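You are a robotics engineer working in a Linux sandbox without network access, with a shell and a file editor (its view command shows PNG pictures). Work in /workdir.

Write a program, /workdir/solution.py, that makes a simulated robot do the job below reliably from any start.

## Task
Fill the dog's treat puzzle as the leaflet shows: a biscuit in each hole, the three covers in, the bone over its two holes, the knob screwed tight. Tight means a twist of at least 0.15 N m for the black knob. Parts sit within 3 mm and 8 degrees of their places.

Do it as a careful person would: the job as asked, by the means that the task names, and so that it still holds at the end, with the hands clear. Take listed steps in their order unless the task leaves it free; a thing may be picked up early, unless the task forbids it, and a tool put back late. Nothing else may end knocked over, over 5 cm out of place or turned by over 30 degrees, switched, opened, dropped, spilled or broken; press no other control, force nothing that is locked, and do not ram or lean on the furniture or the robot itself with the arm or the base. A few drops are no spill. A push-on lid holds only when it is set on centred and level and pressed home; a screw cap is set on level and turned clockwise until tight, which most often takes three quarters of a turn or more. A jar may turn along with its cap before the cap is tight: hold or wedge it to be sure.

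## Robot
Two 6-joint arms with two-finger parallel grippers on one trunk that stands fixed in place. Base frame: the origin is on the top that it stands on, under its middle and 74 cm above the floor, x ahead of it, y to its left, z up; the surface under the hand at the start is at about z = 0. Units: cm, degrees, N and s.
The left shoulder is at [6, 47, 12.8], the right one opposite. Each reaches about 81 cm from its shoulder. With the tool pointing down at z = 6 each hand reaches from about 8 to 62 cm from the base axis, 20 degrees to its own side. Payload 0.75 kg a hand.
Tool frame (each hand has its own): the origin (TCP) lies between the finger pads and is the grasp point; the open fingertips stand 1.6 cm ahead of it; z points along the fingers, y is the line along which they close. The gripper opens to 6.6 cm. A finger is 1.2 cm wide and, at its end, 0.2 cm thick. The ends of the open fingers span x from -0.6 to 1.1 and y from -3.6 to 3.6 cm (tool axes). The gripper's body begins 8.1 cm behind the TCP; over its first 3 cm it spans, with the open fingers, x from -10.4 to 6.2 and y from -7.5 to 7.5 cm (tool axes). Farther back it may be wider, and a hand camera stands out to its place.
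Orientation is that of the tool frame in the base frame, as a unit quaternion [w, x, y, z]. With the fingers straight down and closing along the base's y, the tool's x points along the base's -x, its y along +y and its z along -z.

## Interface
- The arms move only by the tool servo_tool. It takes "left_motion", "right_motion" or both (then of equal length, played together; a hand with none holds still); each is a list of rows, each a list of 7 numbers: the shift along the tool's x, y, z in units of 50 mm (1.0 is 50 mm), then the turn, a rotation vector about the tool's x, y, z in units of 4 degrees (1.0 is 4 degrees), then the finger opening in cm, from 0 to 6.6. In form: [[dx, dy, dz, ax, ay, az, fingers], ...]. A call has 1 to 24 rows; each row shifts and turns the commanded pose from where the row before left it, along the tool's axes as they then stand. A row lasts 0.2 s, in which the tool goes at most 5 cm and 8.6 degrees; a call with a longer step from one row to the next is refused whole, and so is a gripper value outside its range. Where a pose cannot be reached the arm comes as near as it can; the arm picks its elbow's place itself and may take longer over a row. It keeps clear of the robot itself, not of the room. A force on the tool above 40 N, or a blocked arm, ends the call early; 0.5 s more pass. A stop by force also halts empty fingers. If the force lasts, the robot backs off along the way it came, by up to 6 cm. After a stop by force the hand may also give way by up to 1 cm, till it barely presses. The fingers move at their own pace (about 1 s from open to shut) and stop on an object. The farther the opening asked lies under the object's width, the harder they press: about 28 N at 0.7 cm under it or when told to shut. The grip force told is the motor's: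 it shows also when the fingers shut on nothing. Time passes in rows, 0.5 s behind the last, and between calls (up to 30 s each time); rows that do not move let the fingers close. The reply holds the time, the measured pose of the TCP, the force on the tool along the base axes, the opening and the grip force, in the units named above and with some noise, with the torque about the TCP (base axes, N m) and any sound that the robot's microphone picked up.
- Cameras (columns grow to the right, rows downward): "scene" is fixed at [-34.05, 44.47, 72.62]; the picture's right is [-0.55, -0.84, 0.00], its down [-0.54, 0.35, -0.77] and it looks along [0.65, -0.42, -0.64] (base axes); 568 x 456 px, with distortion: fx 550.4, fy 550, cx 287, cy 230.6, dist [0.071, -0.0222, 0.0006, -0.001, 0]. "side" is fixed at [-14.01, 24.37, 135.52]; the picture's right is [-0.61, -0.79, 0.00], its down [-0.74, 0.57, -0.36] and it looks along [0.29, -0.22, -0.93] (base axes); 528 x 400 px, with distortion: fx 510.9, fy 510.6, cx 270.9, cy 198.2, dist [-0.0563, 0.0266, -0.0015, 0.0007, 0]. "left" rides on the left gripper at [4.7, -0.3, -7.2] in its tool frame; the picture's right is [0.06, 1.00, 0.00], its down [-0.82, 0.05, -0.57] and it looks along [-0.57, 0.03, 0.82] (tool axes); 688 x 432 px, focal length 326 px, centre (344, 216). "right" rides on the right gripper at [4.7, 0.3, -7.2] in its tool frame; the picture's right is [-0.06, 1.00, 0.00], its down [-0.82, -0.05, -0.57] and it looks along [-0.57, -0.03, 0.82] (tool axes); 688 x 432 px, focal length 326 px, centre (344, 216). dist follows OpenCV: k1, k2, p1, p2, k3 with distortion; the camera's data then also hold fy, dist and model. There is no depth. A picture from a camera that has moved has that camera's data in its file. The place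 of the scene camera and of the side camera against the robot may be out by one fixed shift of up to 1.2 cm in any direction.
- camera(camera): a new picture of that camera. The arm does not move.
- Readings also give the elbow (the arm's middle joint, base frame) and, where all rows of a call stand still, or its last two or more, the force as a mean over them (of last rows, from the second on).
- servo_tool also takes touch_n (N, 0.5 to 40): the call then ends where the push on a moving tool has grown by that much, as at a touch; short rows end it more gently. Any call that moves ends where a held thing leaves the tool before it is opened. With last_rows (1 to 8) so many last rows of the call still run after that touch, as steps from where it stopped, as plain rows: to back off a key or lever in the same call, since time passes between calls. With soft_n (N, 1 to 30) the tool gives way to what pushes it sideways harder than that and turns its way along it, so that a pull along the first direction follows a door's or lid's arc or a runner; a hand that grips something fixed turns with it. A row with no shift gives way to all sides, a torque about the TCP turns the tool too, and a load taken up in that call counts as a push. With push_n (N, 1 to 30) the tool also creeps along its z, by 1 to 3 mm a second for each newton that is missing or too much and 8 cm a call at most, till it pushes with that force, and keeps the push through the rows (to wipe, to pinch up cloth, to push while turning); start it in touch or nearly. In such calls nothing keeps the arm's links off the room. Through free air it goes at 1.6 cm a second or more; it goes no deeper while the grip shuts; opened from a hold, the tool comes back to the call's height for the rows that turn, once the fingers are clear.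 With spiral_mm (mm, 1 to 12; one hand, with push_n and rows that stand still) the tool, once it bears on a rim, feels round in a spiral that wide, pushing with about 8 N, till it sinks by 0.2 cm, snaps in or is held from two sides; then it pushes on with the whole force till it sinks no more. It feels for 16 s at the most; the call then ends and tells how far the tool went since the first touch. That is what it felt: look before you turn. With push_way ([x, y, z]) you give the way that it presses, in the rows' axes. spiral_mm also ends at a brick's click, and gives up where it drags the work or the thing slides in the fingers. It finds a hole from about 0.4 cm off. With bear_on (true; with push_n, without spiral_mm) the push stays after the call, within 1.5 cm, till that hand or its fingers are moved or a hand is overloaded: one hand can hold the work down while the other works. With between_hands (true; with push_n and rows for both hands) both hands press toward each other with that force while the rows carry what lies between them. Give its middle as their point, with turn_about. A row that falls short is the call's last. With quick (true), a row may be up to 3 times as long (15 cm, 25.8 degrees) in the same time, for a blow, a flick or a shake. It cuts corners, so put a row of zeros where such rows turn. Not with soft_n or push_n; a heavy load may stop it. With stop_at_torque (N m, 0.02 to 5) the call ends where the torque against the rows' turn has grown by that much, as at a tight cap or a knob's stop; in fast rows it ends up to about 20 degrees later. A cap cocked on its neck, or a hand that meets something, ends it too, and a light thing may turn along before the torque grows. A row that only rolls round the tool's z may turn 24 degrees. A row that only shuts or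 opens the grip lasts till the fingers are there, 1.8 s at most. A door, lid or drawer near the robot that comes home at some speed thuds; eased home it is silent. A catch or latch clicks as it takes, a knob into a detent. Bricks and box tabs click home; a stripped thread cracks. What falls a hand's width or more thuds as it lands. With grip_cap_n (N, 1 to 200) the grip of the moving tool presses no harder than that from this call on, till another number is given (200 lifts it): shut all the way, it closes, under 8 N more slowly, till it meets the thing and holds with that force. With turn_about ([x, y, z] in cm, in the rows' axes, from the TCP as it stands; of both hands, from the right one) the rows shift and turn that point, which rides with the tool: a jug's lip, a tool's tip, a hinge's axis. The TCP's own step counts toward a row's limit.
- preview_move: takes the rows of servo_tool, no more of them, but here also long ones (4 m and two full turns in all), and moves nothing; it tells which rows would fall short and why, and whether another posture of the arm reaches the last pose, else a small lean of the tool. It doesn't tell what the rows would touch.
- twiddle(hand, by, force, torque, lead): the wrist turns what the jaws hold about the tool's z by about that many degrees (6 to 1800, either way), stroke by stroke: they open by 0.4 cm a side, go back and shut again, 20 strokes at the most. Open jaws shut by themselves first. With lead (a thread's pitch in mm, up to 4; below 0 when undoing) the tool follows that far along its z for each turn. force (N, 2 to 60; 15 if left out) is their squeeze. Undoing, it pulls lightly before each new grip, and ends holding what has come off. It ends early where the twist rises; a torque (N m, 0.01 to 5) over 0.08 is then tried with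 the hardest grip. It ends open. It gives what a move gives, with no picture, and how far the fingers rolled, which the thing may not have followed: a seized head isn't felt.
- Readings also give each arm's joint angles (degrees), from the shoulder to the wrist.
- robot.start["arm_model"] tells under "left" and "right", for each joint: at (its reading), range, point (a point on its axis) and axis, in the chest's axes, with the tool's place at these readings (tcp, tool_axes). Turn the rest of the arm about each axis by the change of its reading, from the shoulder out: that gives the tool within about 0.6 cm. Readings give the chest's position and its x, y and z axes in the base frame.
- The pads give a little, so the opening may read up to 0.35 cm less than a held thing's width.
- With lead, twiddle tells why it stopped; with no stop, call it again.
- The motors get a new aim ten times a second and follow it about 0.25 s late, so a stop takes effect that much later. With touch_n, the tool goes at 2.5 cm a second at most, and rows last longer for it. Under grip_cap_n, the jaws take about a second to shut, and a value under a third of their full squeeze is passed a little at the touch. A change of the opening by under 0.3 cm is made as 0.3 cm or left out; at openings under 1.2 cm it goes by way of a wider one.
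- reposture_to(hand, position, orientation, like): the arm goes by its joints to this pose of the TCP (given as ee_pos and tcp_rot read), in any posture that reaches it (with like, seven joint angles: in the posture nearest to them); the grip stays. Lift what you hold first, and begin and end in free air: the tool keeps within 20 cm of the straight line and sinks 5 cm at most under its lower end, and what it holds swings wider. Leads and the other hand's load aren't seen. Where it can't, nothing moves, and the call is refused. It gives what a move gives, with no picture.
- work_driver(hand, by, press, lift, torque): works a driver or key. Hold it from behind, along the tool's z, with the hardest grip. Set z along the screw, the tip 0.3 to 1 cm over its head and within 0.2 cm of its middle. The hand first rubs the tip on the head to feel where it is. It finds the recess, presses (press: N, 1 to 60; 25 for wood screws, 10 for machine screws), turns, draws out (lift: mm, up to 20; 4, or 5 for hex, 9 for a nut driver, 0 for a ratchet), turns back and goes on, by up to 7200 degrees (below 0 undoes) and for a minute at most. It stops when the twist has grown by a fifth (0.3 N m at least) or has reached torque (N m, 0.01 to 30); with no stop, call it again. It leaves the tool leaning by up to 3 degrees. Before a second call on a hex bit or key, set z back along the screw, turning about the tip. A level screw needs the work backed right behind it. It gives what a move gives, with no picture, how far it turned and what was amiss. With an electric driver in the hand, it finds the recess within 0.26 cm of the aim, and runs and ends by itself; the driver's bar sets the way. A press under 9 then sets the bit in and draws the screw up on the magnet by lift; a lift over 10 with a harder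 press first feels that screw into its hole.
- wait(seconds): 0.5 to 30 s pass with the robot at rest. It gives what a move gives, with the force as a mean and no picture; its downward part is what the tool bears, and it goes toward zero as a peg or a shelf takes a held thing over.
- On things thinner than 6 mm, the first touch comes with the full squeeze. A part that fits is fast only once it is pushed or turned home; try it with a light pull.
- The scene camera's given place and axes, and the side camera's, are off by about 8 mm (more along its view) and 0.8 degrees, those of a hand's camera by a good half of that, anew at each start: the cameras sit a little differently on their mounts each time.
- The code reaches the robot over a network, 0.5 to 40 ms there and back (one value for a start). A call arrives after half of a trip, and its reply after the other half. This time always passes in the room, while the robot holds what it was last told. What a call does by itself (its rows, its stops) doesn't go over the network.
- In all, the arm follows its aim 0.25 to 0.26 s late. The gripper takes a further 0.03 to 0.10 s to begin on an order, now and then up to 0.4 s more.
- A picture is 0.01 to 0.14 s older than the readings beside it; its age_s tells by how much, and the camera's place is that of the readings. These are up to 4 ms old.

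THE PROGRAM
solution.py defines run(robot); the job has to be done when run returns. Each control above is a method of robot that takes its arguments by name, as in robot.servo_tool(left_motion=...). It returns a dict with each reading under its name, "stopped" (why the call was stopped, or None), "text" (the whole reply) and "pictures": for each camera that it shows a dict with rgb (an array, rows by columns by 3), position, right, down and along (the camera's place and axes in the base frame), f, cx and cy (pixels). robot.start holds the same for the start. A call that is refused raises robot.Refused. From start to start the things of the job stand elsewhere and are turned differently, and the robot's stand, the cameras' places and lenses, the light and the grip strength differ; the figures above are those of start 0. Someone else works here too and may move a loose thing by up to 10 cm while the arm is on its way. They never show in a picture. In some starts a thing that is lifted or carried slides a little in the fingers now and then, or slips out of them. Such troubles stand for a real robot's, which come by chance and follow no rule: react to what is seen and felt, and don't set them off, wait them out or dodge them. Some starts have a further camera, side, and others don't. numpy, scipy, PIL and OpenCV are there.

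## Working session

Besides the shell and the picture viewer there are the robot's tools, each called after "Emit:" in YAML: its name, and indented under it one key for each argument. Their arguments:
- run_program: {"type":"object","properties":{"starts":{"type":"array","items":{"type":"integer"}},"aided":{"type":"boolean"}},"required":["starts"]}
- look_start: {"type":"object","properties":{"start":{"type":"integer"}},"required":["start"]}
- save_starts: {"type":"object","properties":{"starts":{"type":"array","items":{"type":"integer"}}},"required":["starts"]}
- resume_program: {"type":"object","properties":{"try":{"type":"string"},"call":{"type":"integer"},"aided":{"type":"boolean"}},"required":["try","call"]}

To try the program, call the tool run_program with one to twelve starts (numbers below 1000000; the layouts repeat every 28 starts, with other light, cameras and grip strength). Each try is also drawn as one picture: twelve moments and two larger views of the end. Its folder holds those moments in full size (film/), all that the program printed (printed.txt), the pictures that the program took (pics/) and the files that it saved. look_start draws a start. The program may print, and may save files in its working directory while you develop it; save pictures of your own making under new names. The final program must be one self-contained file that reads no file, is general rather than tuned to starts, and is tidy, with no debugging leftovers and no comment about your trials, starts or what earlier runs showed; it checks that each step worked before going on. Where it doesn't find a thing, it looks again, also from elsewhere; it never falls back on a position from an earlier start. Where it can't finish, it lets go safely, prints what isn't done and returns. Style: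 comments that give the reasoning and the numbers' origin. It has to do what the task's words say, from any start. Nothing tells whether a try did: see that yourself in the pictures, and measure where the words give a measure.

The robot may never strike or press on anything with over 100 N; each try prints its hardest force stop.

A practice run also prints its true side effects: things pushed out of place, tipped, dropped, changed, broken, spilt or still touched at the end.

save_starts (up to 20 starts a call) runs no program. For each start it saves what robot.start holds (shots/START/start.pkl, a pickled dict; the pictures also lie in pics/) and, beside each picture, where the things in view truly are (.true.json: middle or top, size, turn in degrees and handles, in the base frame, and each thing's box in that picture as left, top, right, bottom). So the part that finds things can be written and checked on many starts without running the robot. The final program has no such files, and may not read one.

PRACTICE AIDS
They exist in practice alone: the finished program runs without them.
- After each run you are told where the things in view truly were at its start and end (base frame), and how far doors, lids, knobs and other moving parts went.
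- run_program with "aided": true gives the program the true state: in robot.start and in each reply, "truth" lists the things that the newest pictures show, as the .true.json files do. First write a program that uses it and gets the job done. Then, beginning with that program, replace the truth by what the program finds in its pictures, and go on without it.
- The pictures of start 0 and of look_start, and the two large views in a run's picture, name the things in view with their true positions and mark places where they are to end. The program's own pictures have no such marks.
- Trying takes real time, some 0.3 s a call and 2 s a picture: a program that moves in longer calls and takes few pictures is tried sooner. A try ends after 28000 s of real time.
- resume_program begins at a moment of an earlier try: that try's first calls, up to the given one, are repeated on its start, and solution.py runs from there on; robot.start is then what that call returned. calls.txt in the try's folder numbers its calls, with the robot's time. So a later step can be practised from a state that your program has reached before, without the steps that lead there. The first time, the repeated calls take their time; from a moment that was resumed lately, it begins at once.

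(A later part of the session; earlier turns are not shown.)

View /workdir/view/scene0.png

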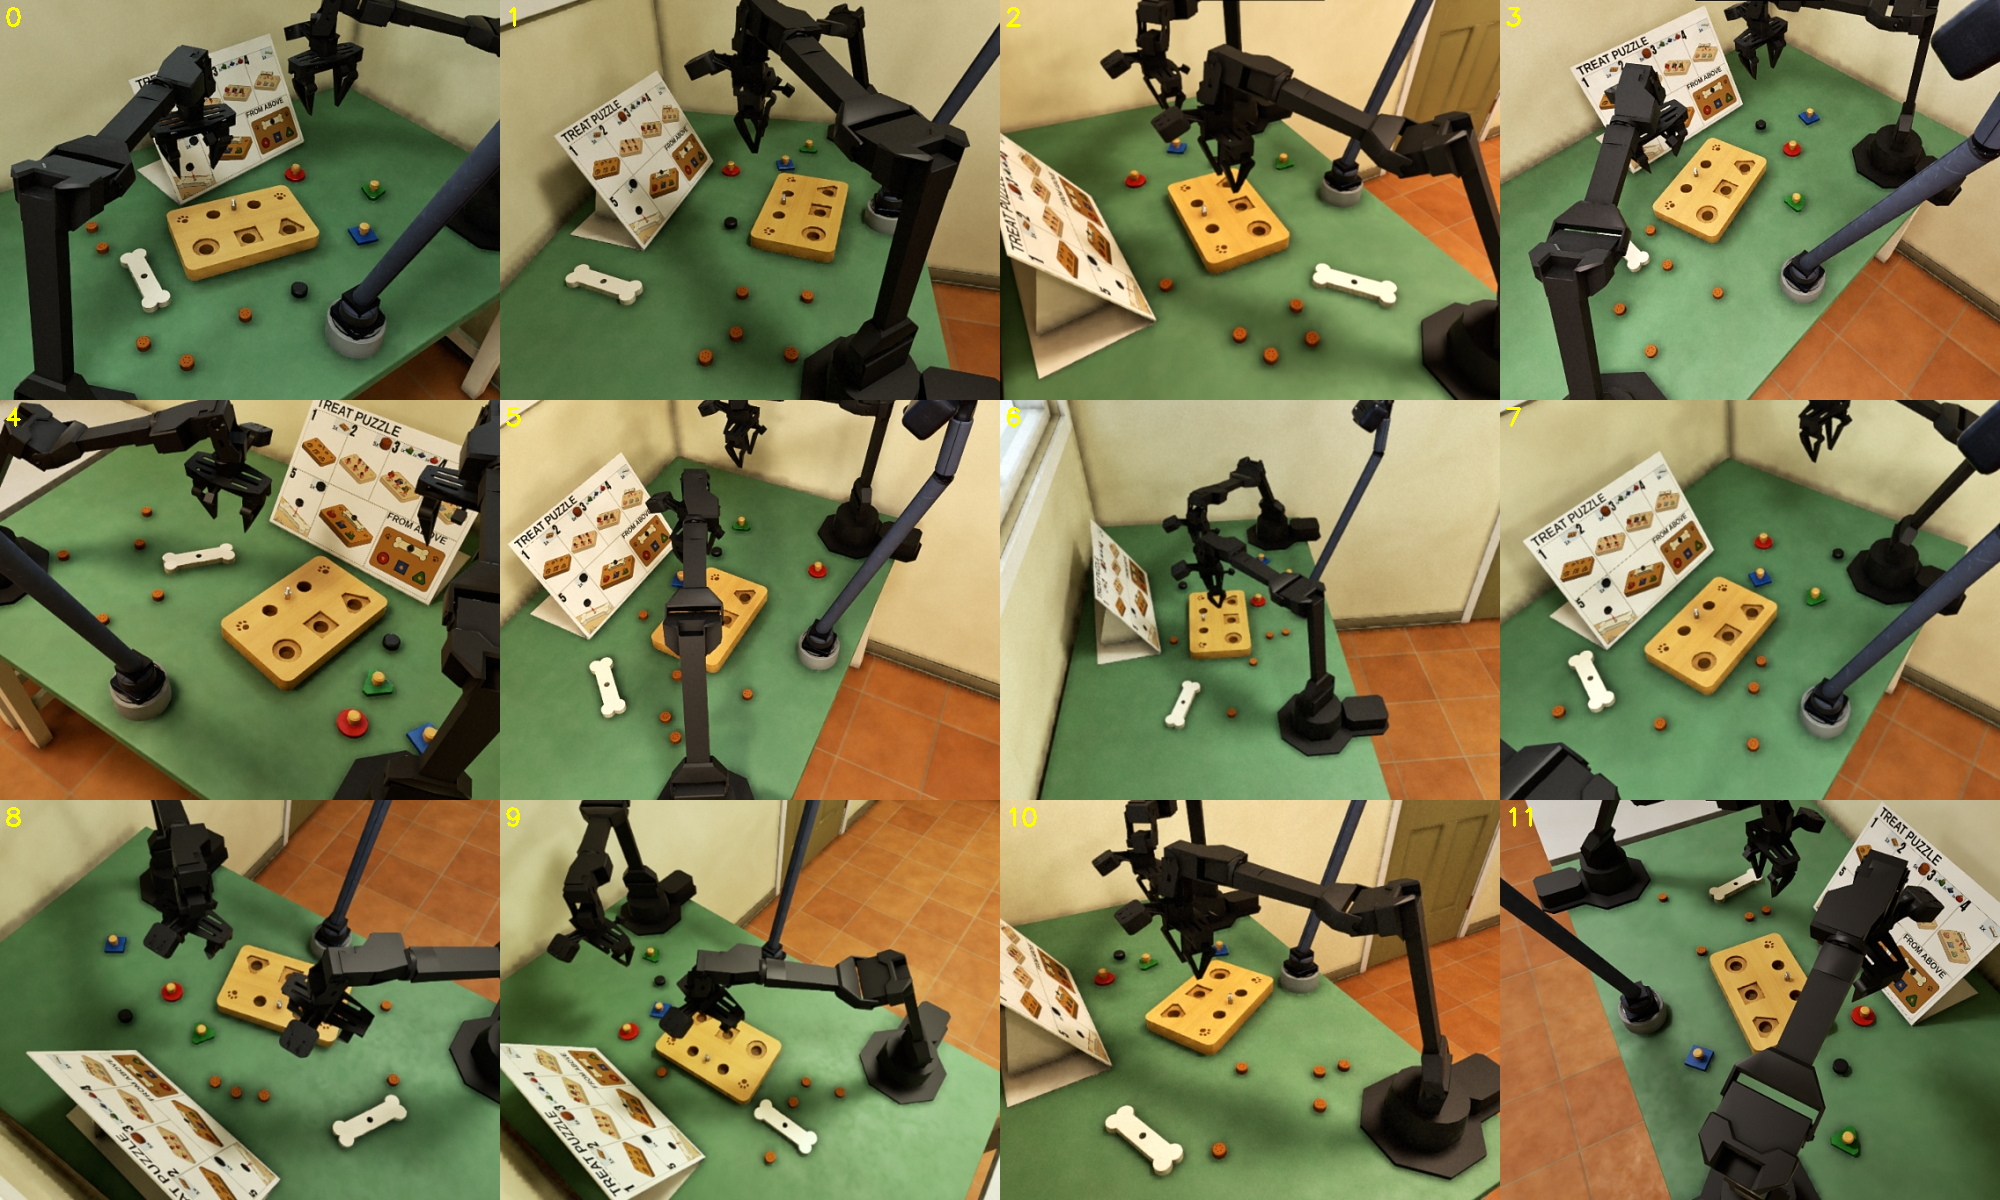

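View /workdir/view/scene1.png

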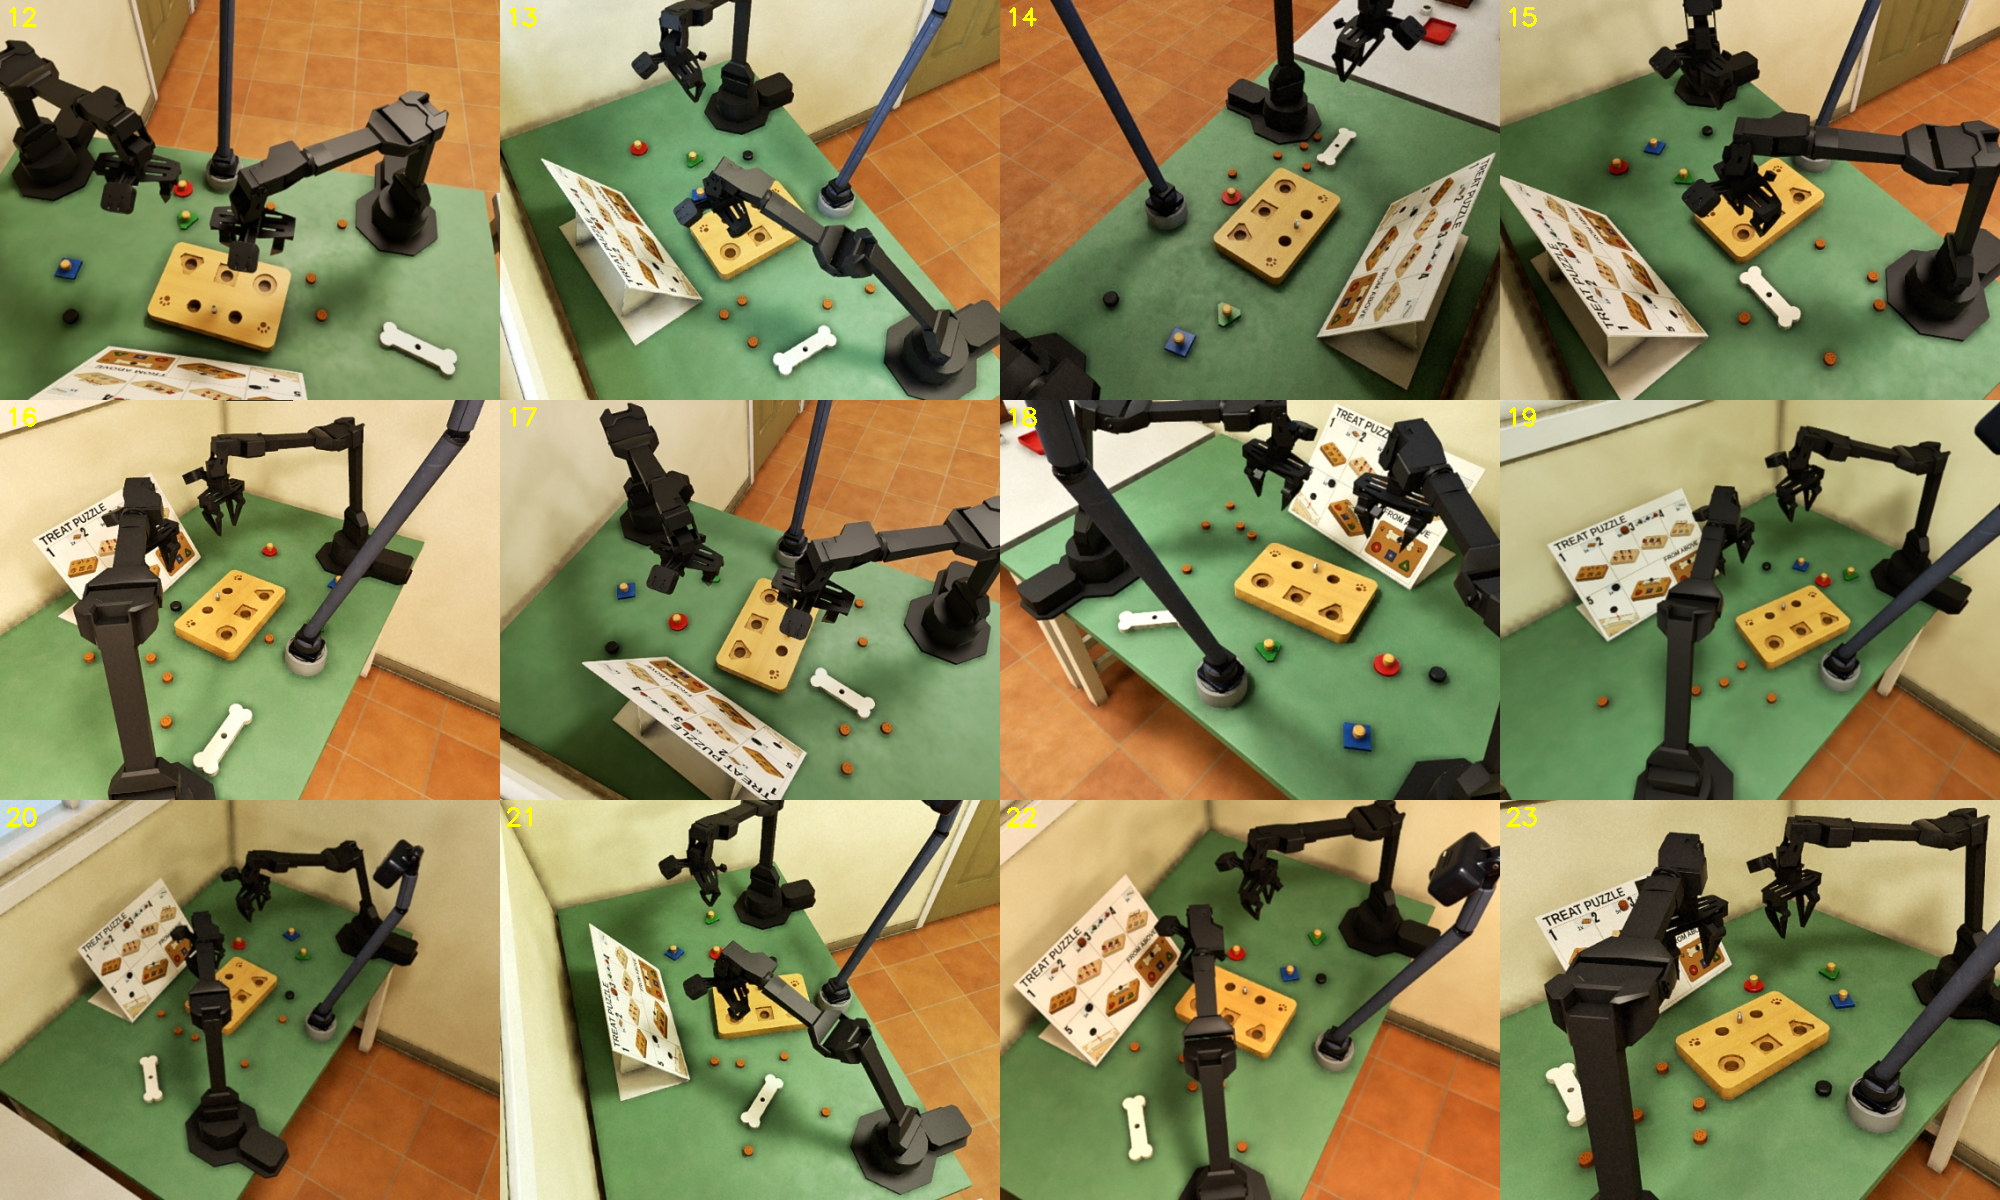

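Emit:
look_start:
  start: 7

```text
time_s: 0.0
left_ee_pos: [39.44, 47.02, 20.22]
left_tcp_rot: [-0.01, 0.003, 1.0, 0.001]
left_force: [-0.7, -0.4, 0.4]
left_wrist_torque: [0.0, 0.01, 0.01]
left_finger_gap: 6.6
left_finger_force: 0.1
left_joint angles: [0.0, -3.7, 0.0, 99.3, -0.1, 85.5, -0.3]
left_elbow: [10.0, 46.98, 43.12]
right_ee_pos: [26.97, -40.7, 33.92]
right_tcp_rot: [-0.007, 0.0, 1.0, -0.002]
right_force: [0.0, 0.3, 0.5]
right_wrist_torque: [0.0, 0.01, 0.0]
right_finger_gap: 6.6
right_finger_force: 0.1
right_joint angles: [16.7, -22.0, 0.0, 90.4, 0.0, 112.5, 16.7]
right_elbow: [0.61, -48.61, 42.9]
chest position: [-0.02, -0.0, 12.81]
chest axes: [[1.0, 0.0004, 0.0], [-0.0004, 1.0, 0.0], [0.0, 0.0, 1.0]]
pictures: runs/003_start7/pics/000_scene.png, runs/003_start7/pics/000_right.png, runs/003_start7/pics/000_left.png, runs/003_start7/pics/000_side.png
```

```bash
cd /workdir; python3 - <<'E'
import pickle, json, glob, numpy as np, cv2
for k in range(2):
    ims=[]
    for s in range(k*6,k*6+6):
        st=pickle.load(open(f'shots/{s}/start.pkl','rb'))
        for c in ('left','right'):
            im=st['pictures'][c]['rgb'][:,:,::-1].copy()
            cv2.putText(im,str(s)+c,(5,25),0,0.8,(0,255,255),2)
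            ims.append(im)
    cv2.imwrite(f'view/hand{k}.png',np.vstack([np.hstack(ims[i*3:i*3+3]) for i in range(4)]))
E
```

```text
(no output)
```

View /workdir/view/hand0.png

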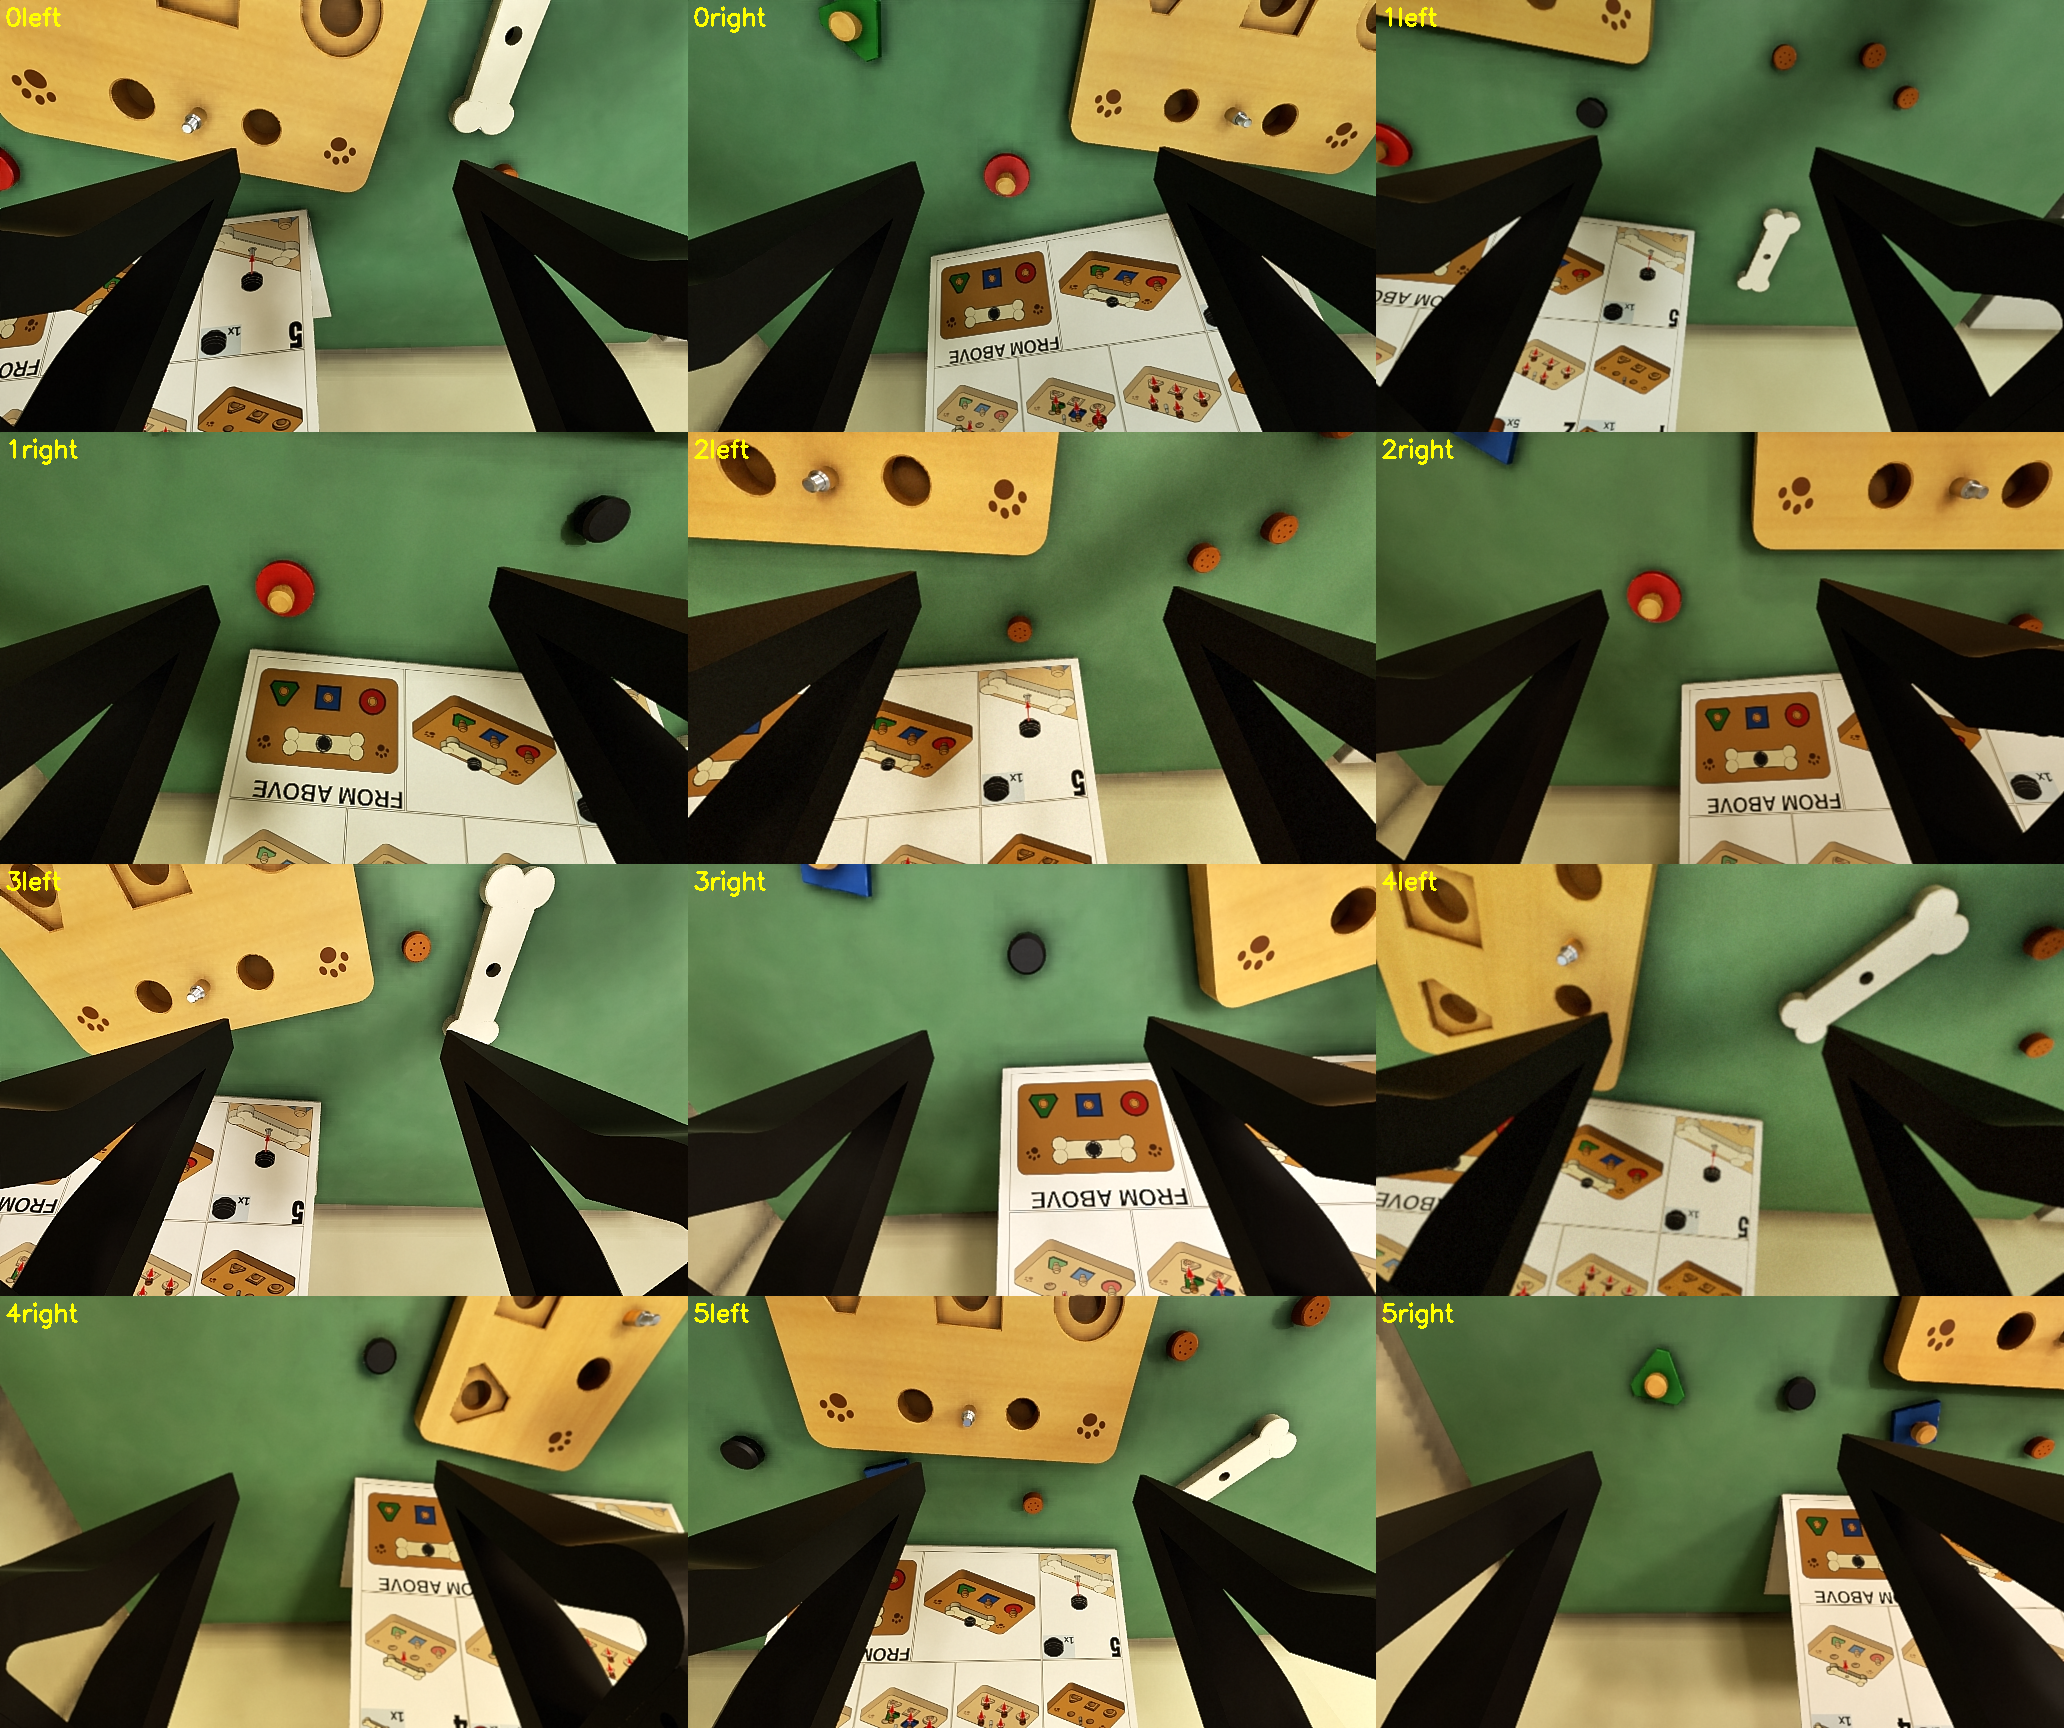

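```bash
cd /workdir; cat > dev/explore_lib.py <<'E'
import numpy as np, pickle, os, sys, time
from scipy.spatial.transform import Rotation as Rot
np.set_printoptions(precision=2, suppress=True, linewidth=200)
def q2R(q): return Rot.from_quat([q[1],q[2],q[3],q[0]]).as_matrix()
DOWN=np.diag([-1.,1,-1])
def down(yaw,tilt=0): return Rot.from_euler('z',yaw,degrees=True).as_matrix()@DOWN@Rot.from_euler('y',tilt,degrees=True).as_matrix()
LOG=[]
class Arm:
    def __init__(s,robot,h):
        s.r=robot; s.h=h; s.take(robot.start); s.p=s.mp.copy(); s.R=s.mR.copy(); s.g=6.6
    def take(s,o):
        s.o=o; s.mp=np.array(o[s.h+'_ee_pos']); s.mR=q2R(o[s.h+'_tcp_rot'])
    def go(s,p=None,R=None,g=None,step=3.0,astep=6.0,still=0,tag='',**kw):
        p=s.p if p is None else np.array(p,float); R=s.R if R is None else R
        if g is not None: s.g=g
        rv=Rot.from_matrix(s.R.T@R).as_rotvec()
        n=int(max(1,np.ceil(np.linalg.norm(p-s.p)/step),np.ceil(np.degrees(np.linalg.norm(rv))/astep)))
        rows=[]; d=(p-s.p)/n; Rk=s.R.copy(); dR=Rot.from_rotvec(rv/n).as_matrix()
        for i in range(n):
            rows.append(list(Rk.T@d/5)+list(np.degrees(rv/n)/4)+[s.g]); Rk=Rk@dR
        rows+= [[0]*6+[s.g]]*still
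        for i in range(0,len(rows),24):
            o=s.r.servo_tool(**{s.h+'_motion':[[float(x) for x in r] for r in rows[i:i+24]]},**kw)
            if o['stopped']: break
        s.p=p; s.R=R; s.take(o)
        e=np.degrees(Rot.from_matrix(s.mR@s.R.T).as_rotvec())
        print(f"{tag} {s.h} t={o['time_s']} cmd",s.p,'err',s.mp-s.p,'rot',e,'F',o[s.h+'_force'],'T',o[s.h+'_wrist_torque'],'gap',o[s.h+'_finger_gap'],o[s.h+'_finger_force'],o['stopped'] or '', list(o.get('pictures',{})))
        LOG.append(dict(kind='go',h=s.h,p=s.p.copy(),R=s.R.copy(),o={k:v for k,v in o.items() if k!='pictures'},tag=tag))
        return o
    def pic(s,cam=None,tag=''):
        o=s.r.camera(camera=cam or s.h)
        LOG.append(dict(kind='pic',h=s.h,cam=cam or s.h,p=s.p.copy(),R=s.R.copy(),o=o,tag=tag))
        return o
def save(): pickle.dump(LOG,open('log.pkl','wb'))
E
cat dev/explore_lib.py > solution.py; cat >> solution.py <<'E'
def run(robot):
    print(os.getcwd(), sys.version, os.path.exists('/workdir/dev'), os.cpu_count())
    L=Arm(robot,'left'); R=Arm(robot,'right')
    o=R.go([25,-38,25],down(0)); print(o['text']); print(list(o))
    o=R.pic(); print(o['text']); print(list(o), o.get('truth'))
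    # board views
    for p,yaw,t in [([22,3,22],0,0),([22,3,14],0,0),([33,3,25],0,30),([32,8,12],0,0),([36,8,10],0,0),([33,8,16],-50,0),([33,8,16],-90,0),([33,10,16],60,0),([27,4,8],-12,0),([27,12,8],-12,0),([27,-4,8],-12,0)]:
        L.go(p,down(yaw,t),still=1); L.pic()
    # small steps
    L.go([30,15,15],down(-40),still=1)
    for ax in range(3):
        for d in [.1,.1,.1,.1,.1,.1,-.1,-.1,-.1,-.1,-.1,-.1,-.1,-.1,-.1,-.1]:
            q=L.p.copy(); q[ax]+=d; L.go(q,tag='small')
    # parts
    for p,yaw in [([31.6,25.9,12],0),([31.6,25.9,5],0),([18,32,5],0)]:
        L.go(p,down(yaw),still=1); L.pic()
    for g in (5,4,3,2,0,6.6):
        L.go(g=g,still=4); L.pic()
    L.go([25,38,25],down(0))
    for p,yaw in [([27.4,-31.3,12],0),([27.4,-31.3,6.5],0),([27.4,-31.3,6.5],70),([17.7,-19,6.5],70),([17.7,-19,6.5],0),([30,-19,12],0),([43.7,-20.1,8],60),([30,-10,15],60),([14,0,10],30),([14,0,6],30)]:
        R.go(p,down(yaw),still=1); R.pic()
    R.go([25,-38,25],down(0))
    R.pic('scene'); R.pic('side')
    save()
E
```

```text
(no output)
```

Emit:
run_program:
  starts: [0]
  aided: true

```text
start 0: the program ran to its end; ended at 107 s after 116 calls; force stops 1, the hardest at 49 N; side effects: none; picture: runs/004_start0/film.png
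truly, at the start (base frame, cm): treat puzzle board middle [32.6, 2.9, 3.2], turned -102.0 degrees; round dog biscuit middle [52.0, 29.5, 0.8], turned -111.0 degrees; round dog biscuit middle [13.4, 14.2, 0.8], turned -65.0 degrees; round dog biscuit middle [18.0, 32.0, 0.8], turned 168.0 degrees; round dog biscuit middle [44.4, 29.8, 0.8], turned 33.0 degrees; round dog biscuit middle [10.6, 27.5, 0.8], turned -10.0 degrees; round cover middle [43.7, -20.1, 1.7], turned 164.0 degrees; square cover middle [17.7, -19.0, 1.7], turned -106.0 degrees; triangle cover middle [27.4, -31.3, 1.7], turned 42.0 degrees; wooden bone middle [31.6, 25.9, 0.8], turned 176.0 degrees; black knob middle [12.5, 2.5, 1.1], turned 104.0 degrees; leaflet middle [61.4, -9.7, 13.3], turned -81.0 degrees
truly, at the end (base frame, cm): treat puzzle board middle [37.9, 6.4, 3.2], turned -99.0 degrees; round dog biscuit middle [52.0, 29.5, 0.8], turned -111.0 degrees; round dog biscuit middle [13.4, 14.2, 0.8], turned -65.0 degrees; round dog biscuit middle [17.9, 31.5, 0.8], turned 165.0 degrees; round dog biscuit middle [44.4, 29.8, 0.8], turned 33.0 degrees; round dog biscuit middle [10.6, 27.5, 0.8], turned -10.0 degrees; round cover middle [43.7, -20.1, 1.7], turned 164.0 degrees; square cover middle [17.7, -19.0, 1.7], turned -106.0 degrees; triangle cover middle [27.4, -31.3, 1.7], turned 42.0 degrees; wooden bone middle [31.1, 26.5, 0.8], turned 166.0 degrees; black knob middle [12.5, 2.5, 1.1], turned 104.0 degrees
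md [18. 32.  5.] err [-0.02 -0.35 -3.05] rot [-1.61 -9.64 -0.57] F [5.0, -3.0, -0.2] T [0.1, 0.06, -0.01] gap 4.99 0.0  []
 left t=72.7 cmd [18. 32.  5.] err [-0.02 -0.3  -3.06] rot [-1.49 -9.64 -0.46] F [3.8, -2.2, -1.1] T [-0.07, 0.03, -0.08] gap 4.0 0.0  []
 left t=74.4 cmd [18. 32.  5.] err [-0.13 -0.34 -3.07] rot [-1.61 -9.53 -0.8 ] F [1.6, -4.3, -3.5] T [-0.03, -0.07, 0.07] gap 2.99 0.0  []
 left t=76.2 cmd [18. 32.  5.] err [-0.07 -0.27 -3.06] rot [-1.49 -9.64 -0.69] F [1.6, 0.8, -0.5] T [-0.09, -0.01, -0.06] gap 2.25 11.0  []
 left t=77.9 cmd [18. 32.  5.] err [-0.11 -0.28 -3.07] rot [-1.49 -9.53 -0.57] F [1.7, -2.4, 1.5] T [0.13, 0.02, 0.0] gap 2.09 23.1  []
 left t=80.0 cmd [18. 32.  5.] err [-0.07 -0.23 -3.07] rot [-1.38 -9.64 -0.46] F [2.4, 0.4, -0.1] T [-0.07, -0.01, -0.05] gap 6.6 0.0  []
 left t=82.2 cmd [25. 38. 25.] err [-3.73  0.15 -2.88] rot [-1.26 -8.95 -1.03] F [-2.5, -0.5, -4.1] T [0.02, -0.09, 0.1] gap 6.6 0.0  []
 right t=83.9 cmd [ 27.4 -31.3  12. ] err [0.23 0.03 0.05] rot [ 0.69 -0.57 -0.11] F [1.2, -1.1, 3.0] T [-0.04, 0.08, 0.07] gap 6.6 0.0  []
 right t=85.0 cmd [ 27.4 -31.3   6.5] err [0.18 0.32 0.17] rot [ 0.69 -0.57 -0.23] F [2.3, 0.9, 3.9] T [-0.03, 0.1, 0.06] gap 6.6 0.2  []
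 right t=88.1 cmd [ 27.4 -31.3   6.5] err [0.16 0.26 0.  ] rot [ 0.33 -0.47 -0.62] F [0.3, 1.0, 2.1] T [0.04, 0.01, -0.1] gap 6.6 0.1  []
 right t=90.1 cmd [ 17.7 -19.    6.5] err [ 0.23 -0.25 -0.05] rot [-0.34 -0.52 -0.2 ] F [-1.4, -6.0, -0.2] T [0.1, -0.01, 0.08] gap 6.6 0.0  []
 right t=93.2 cmd [ 17.7 -19.    6.5] err [ 0.16 -0.1  -0.11] rot [-0.11 -0.46  0.46] F [-0.7, -3.7, -0.8] T [-0.02, -0.03, 0.1] gap 6.6 0.1  []
 right t=94.9 cmd [ 30. -19.  12.] err [-0.23 -0.08 -0.03] rot [-0.23 -0.11  0.  ] F [-4.9, -5.1, -1.3] T [0.05, -0.1, -0.07] gap 6.6 0.0  []
 right t=97.7 cmd [ 43.7 -20.1   8. ] err [-0.35  0.17  0.06] rot [-0.02  0.26  0.  ] F [-9.0, -5.4, -0.7] T [0.05, -0.04, -0.11] gap 6.6 0.2  []
 right t=99.8 cmd [ 30. -10.  15.] err [ 0.1  -0.24 -1.22] rot [-1.42  0.63  0.16] F [1.0, -0.6, -4.5] T [0.12, 0.0, 0.08] gap 6.6 0.1  []
 right t=102.0 cmd [14.  0. 10.] err [ 0.2  -0.17 -0.38] rot [-0.58 -0.51  0.27] F [-0.7, -10.5, -0.6] T [0.02, 0.07, 0.06] gap 6.6 0.1  []
 right t=103.1 cmd [14.  0.  6.] err [0.27 0.3  0.22] rot [ 0.32 -0.75  0.38] F [-0.4, 1.6, 2.8] T [-0.1, 0.08, 0.08] gap 6.6 0.0  []
 right t=106.6 cmd [ 25. -38.  25.] err [-0.21  0.07 -0.38] rot [ 0.11  0.34 -0.34] F [-1.1, 0.6, -4.8] T [0.01, -0.08, -0.09] gap 6.6 0.0  []
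```

```bash
cd /workdir/runs/004_start0; ls . pics | head -30; head -c 9000 printed.txt | cut -c1-330
```

```text
.:
calls.txt
film
film.png
log.pkl
pics
printed.txt
solution.py

pics:
000_left.json
000_left.png
000_right.json
000_right.png
000_scene.json
000_scene.png
000_side.json
000_side.png
002_right.json
002_right.png
004_left.json
004_left.png
007_left.json
007_left.png
009_left.json
009_left.png
011_left.json
011_left.png
013_left.json
013_left.png
/workdir/runs/004_start0 3.13.15 (main, Aug  5 2026, 12:25:43) [GCC 15.3.0] True 2
 right t=2.2 cmd [ 25. -38.  25.] err [0.09 0.21 0.  ] rot [ 0.46 -0.46  0.  ] F [3.2, 4.1, 2.9] T [0.01, -0.06, -0.09] gap 6.6 0.0  []
time_s: 2.2
left_ee_pos: [33.05, 12.43, 22.15]
left_tcp_rot: [-0.006, 0.003, 1.0, 0.007]
left_force: [3.6, -5.3, 3.1]
left_wrist_torque: [0.04, 0.07, -0.01]
left_finger_gap: 6.6
left_finger_force: 0.0
left_joint angles: [51.9, 16.8, 0.0, 68.9, 0.1, 95.4, 51.6]
left_elbow: [14.81, 35.71, 39.79]
right_ee_pos: [25.09, -37.79, 25.0]
right_tcp_rot: [0.004, 0.0, 1.0, 0.004]
right_force: [3.2, 4.1, 2.9]
right_wrist_torque: [0.01, -0.06, -0.09]
right_finger_gap: 6.6
right_finger_force: 0.0
right_joint angles: [25.6, -28.0, 0.0, 112.5, 0.2, 95.0, 25.6]
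right_elbow: [-1.98, -50.8, 42.11]
right joints allow a turn about the tool's z of: [150.0, -200.0]
chest position: [0.0, 0.01, 12.8]
chest axes: [[1.0, 0.0, 0.0], [0.0, 1.0, 0.0], [0.0, 0.0, 1.0]]
['stopped', 'text', 'time_s', 'left_ee_pos', 'left_tcp_rot', 'left_force', 'left_wrist_torque', 'left_finger_gap', 'left_finger_force', 'left_joint angles', 'left_elbow', 'right_ee_pos', 'right_tcp_rot', 'right_force', 'right_wrist_torque', 'right_finger_gap', 'right_finger_force', 'right_joint angles', 'right_elbow', "right joi
taken
['stopped', 'text', 'taken', 'truth', 'pictures'] [{'name': 'treat puzzle board', 'centre': [32.6, 2.9, 3.2], 'size': [29.0, 19.0, 6.4], 'yaw': -102.0, 'tilt': 0, 'foot_top_z': [0.0, 6.4]}, {'name': 'round dog biscuit', 'centre': [52.0, 29.5, 0.8], 'size': [2.4, 2.4, 1.5], 'yaw': -111.0, 'tilt': 0, 'foot_top_z': [0.0, 1.5]}, {'n
 left t=3.9 cmd [22.  3. 22.] err [-0.11  0.3   0.19] rot [ 0.23 -0.34 -0.46] F [-4.0, 12.7, -4.8] T [-0.05, -0.05, -0.09] gap 6.6 0.0  []
 left t=5.2 cmd [22.  3. 14.] err [ 0.02 -0.12  0.6 ] rot [-0.57 -0.69 -0.46] F [0.3, -2.1, 4.1] T [0.1, 0.01, -0.1] gap 6.6 0.0  []
 left t=6.8 cmd [33.  3. 25.] err [-3.15  0.07 -3.1 ] rot [-0.22 -8.68  0.06] F [0.7, -1.6, 1.7] T [0.12, -0.01, 0.06] gap 6.6 0.1  []
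 left t=8.7 cmd [32.  8. 12.] err [-1.13  0.09 -3.74] rot [ 0.34 -7.91  0.  ] F [6.2, -8.8, -1.2] T [0.07, 0.14, -0.06] gap 6.6 0.2  []
 left t=9.8 cmd [36.  8. 10.] err [-1.3   0.27 -2.46] rot [ 0.   -8.38  0.23] F [-6.0, 8.4, -0.3] T [-0.05, 0.01, 0.09] gap 6.6 0.1  []
 left t=12.3 cmd [33.  8. 16.] err [-1.71  0.47 -3.99] rot [ 1.29 -7.82  0.57] F [-0.2, 0.8, -5.1] T [-0.13, -0.08, 0.09] gap 6.6 0.0  []
 left t=14.5 cmd [33.  8. 16.] err [-1.75  0.31 -3.74] rot [ 0.65 -7.95  0.73] F [2.9, -3.8, -2.7] T [-0.02, -0.04, 0.07] gap 6.6 0.0  []
 left t=20.7 cmd [33. 10. 16.] err [-1.98 -0.04 -3.42] rot [ 0.43 -8.09 -0.5 ] F [4.2, -5.6, 0.1] T [0.07, 0.1, -0.05] gap 6.6 0.1  []
 left t=23.9 cmd [27.  4.  8.] err [ 0.52  1.03 -2.55] rot [-0.18 -9.44  1.64] F [-3.6, 15.7, 13.2] T [-0.06, 0.27, 0.05] gap 6.39 0.0  []
 left t=25.2 cmd [27. 12.  8.] err [-0.62 -0.12 -4.17] rot [ 0.04 -8.42  0.14] F [3.7, -8.4, -2.5] T [0.02, 0.08, 0.14] gap 6.6 0.1  []
 left t=27.1 cmd [27. -4.  8.] err [-1.41  0.33 -3.7 ] rot [ 0.3 -8.1 -0.2] F [-7.1, 17.5, -0.5] T [-0.09, -0.06, 0.18] gap 6.6 0.0  []
 left t=29.2 cmd [30. 15. 15.] err [-1.6  -0.1  -3.81] rot [-0.16 -8.49  0.26] F [4.5, -9.6, -0.5] T [0.08, 0.03, 0.09] gap 6.6 0.1  []
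small left t=30.0 cmd [30.1 15.  15. ] err [-1.7  -0.09 -3.82] rot [-0.16 -8.49  0.26] F [5.2, -8.5, 0.3] T [0.1, 0.05, 0.09] gap 6.6 0.0  []
small left t=30.7 cmd [30.2 15.  15. ] err [-1.81 -0.08 -3.82] rot [-0.16 -8.49  0.26] F [1.1, -4.8, -1.2] T [0.0, -0.04, 0.07] gap 6.6 0.2  []
small left t=31.4 cmd [30.3 15.  15. ] err [-1.8   0.   -3.83] rot [-0.16 -8.49  0.26] F [1.2, -4.3, -1.7] T [-0.04, -0.05, 0.1] gap 6.6 0.0  []
small left t=32.1 cmd [30.4 15.  15. ] err [-1.9   0.07 -3.84] rot [-0.01 -8.42  0.11] F [0.7, -3.4, -2.5] T [-0.08, -0.07, 0.06] gap 6.6 0.0  []
small left t=32.8 cmd [30.5 15.  15. ] err [-1.95  0.13 -3.8 ] rot [-0.01 -8.42  0.11] F [0.8, -1.4, -3.1] T [-0.06, -0.1, 0.11] gap 6.6 0.1  []
small left t=33.6 cmd [30.6 15.  15. ] err [-1.94  0.19 -3.8 ] rot [-0.01 -8.42  0.11] F [-1.3, 1.1, -2.5] T [-0.09, -0.07, 0.07] gap 6.6 0.1  []
small left t=34.3 cmd [30.5 15.  15. ] err [-1.83  0.18 -3.79] rot [-0.01 -8.42  0.11] F [-0.7, -0.1, -3.1] T [0.04, 0.03, 0.08] gap 6.6 0.1  []
small left t=35.0 cmd [30.4 15.  15. ] err [-1.72  0.18 -3.78] rot [-0.01 -8.42  0.11] F [2.2, -2.5, -1.5] T [0.08, 0.01, -0.03] gap 6.6 0.0  []
small left t=35.7 cmd [30.3 15.  15. ] err [-1.62  0.18 -3.77] rot [-0.01 -8.42  0.11] F [3.5, -3.4, -0.4] T [0.04, 0.01, -0.05] gap 6.6 0.1  []
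small left t=36.4 cmd [30.2 15.  15. ] err [-1.53  0.18 -3.76] rot [-0.01 -8.42  0.11] F [4.0, -5.6, -0.7] T [0.08, 0.08, -0.11] gap 6.6 0.0  []
small left t=37.1 cmd [30.1 15.  15. ] err [-1.44  0.17 -3.76] rot [-0.01 -8.42  0.26] F [4.7, -6.0, -0.2] T [0.08, 0.05, -0.1] gap 6.6 0.1  []
small left t=37.9 cmd [30. 15. 15.] err [-1.44  0.19 -3.8 ] rot [-0.01 -8.42  0.26] F [5.6, -7.7, 0.2] T [0.1, 0.06, -0.08] gap 6.6 0.2  []
small left t=38.6 cmd [29.9 15.  15. ] err [-1.5  0.2 -3.8] rot [-0.16 -8.49  0.26] F [5.9, -8.5, 0.3] T [0.09, 0.08, -0.08] gap 6.6 0.0  []
small left t=39.3 cmd [29.8 15.  15. ] err [-1.49  0.16 -3.75] rot [-0.31 -8.55  0.26] F [5.3, -7.4, -1.1] T [-0.03, 0.02, -0.08] gap 6.6 0.1  []
small left t=40.0 cmd [29.7 15.  15. ] err [-1.46  0.21 -3.75] rot [-0.16 -8.49  0.26] F [6.5, -7.2, 0.2] T [0.08, 0.08, -0.05] gap 6.6 0.1  []
small left t=40.7 cmd [29.6 15.  15. ] err [-1.46  0.19 -3.75] rot [-0.16 -8.49  0.26] F [5.2, -7.4, 0.3] T [0.01, 0.08, -0.08] gap 6.6 0.1  []
small left t=41.5 cmd [29.6 15.1 15. ] err [-1.47  0.09 -3.76] rot [-0.16 -8.49  0.26] F [5.9, -8.2, 1.0] T [0.01, 0.07, -0.08] gap 6.6 0.0  []
small left t=42.2 cmd [29.6 15.2 15. ] err [-1.52  0.1  -3.77] rot [-0.16 -8.49  0.26] F [5.1, -7.7, 0.5] T [0.09, 0.07, -0.03] gap 6.6 0.0  []
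small left t=42.9 cmd [29.6 15.3 15. ] err [-1.56  0.06 -3.76] rot [-0.16 -8.49  0.26] F [4.3, -8.2, -0.5] T [0.08, 0.08, 0.05] gap 6.6 0.0  []
small left t=43.6 cmd [29.6 15.4 15. ] err [-1.58  0.03 -3.77] rot [-0.16 -8.49  0.26] F [5.2, -8.4, -0.5] T [0.07, 0.07, 0.06] gap 6.6 0.0  []
small left t=44.3 cmd [29.6 15.5 15. ] err [-1.63  0.01 -3.78] rot [-0.16 -8.48  0.15] F [5.2, -8.3, 0.1] T [0.06, 0.08, 0.06] gap 6.6 0.1  []
small left t=45.0 cmd [29.6 15.6 15. ] err [-1.63 -0.08 -3.78] rot [-0.16 -8.48  0.15] F [4.2, -6.9, 0.0] T [0.06, 0.08, 0.07] gap 6.6 0.1  []
small left t=45.8 cmd [29.6 15.5 15. ] err [-1.64  0.03 -3.78] rot [-0.16 -8.48  0.15] F [3.7, -7.3, 1.0] T [0.06, 0.05, 0.05] gap 6.6 0.0  []
small left t=46.5 cmd [29.6 15.4 15. ] err [-1.64  0.14 -3.78] rot [-0.16 -8.48  0.15] F [3.5, -7.1, -0.2] T [0.07, 0.1, 0.05] gap 6.6 0.1  []
small left t=47.2 cmd [29.6 15.3 15. ] err [-1.64  0.24 -3.78] rot [-0.16 -8.48  0.15] F [1.7, -2.9, -0.5] T [0.01, 0.02, 0.04] gap 6.6 0.0  []
small left t=47.9 cmd [29.6 15.2 15. ] err [-1.65  0.34 -3.78] rot [-0.16 -8.48  0.15] F [0.9, -1.4, -2.0] T [-0.03, 0.03, -0.05] gap 6.6 0.0  []
small left t=48.6 cmd [29.6 15.1 15. ] err [-1.65  0.45 -3.77] rot [-0.16 -8.48  0.15] F [-1.2, 2.9, -2.5] T [-0.1, -0.01, -0.03] gap 6.6 0.1  []
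small left t=49.3 cmd [29.6 15.  15. ] err [-1.67  0.55 -3.76] rot [-0.16 -8.49  0.26] F [-0.9, 3.5, -2.0] T [-0.02, 0.01, -0.09] gap 6.6 0.1  []
small left t=50.0 cmd [29.6 14.9 15. ] err [-1.7   0.61 -3.7 ] rot [-0.16 -8.49  0.26] F [-1.5, 5.9, -3.3] T [-0.07, -0.01, -0.11] gap 6.6 0.0  []
small left t=50.8 cmd [29.6 14.8 15. ] err [-1.74  0.64 -3.64] rot [-0.16 -8.49  0.26] F [-2.6, 6.6, -2.5] T [-0.05, 0.01, -0
```

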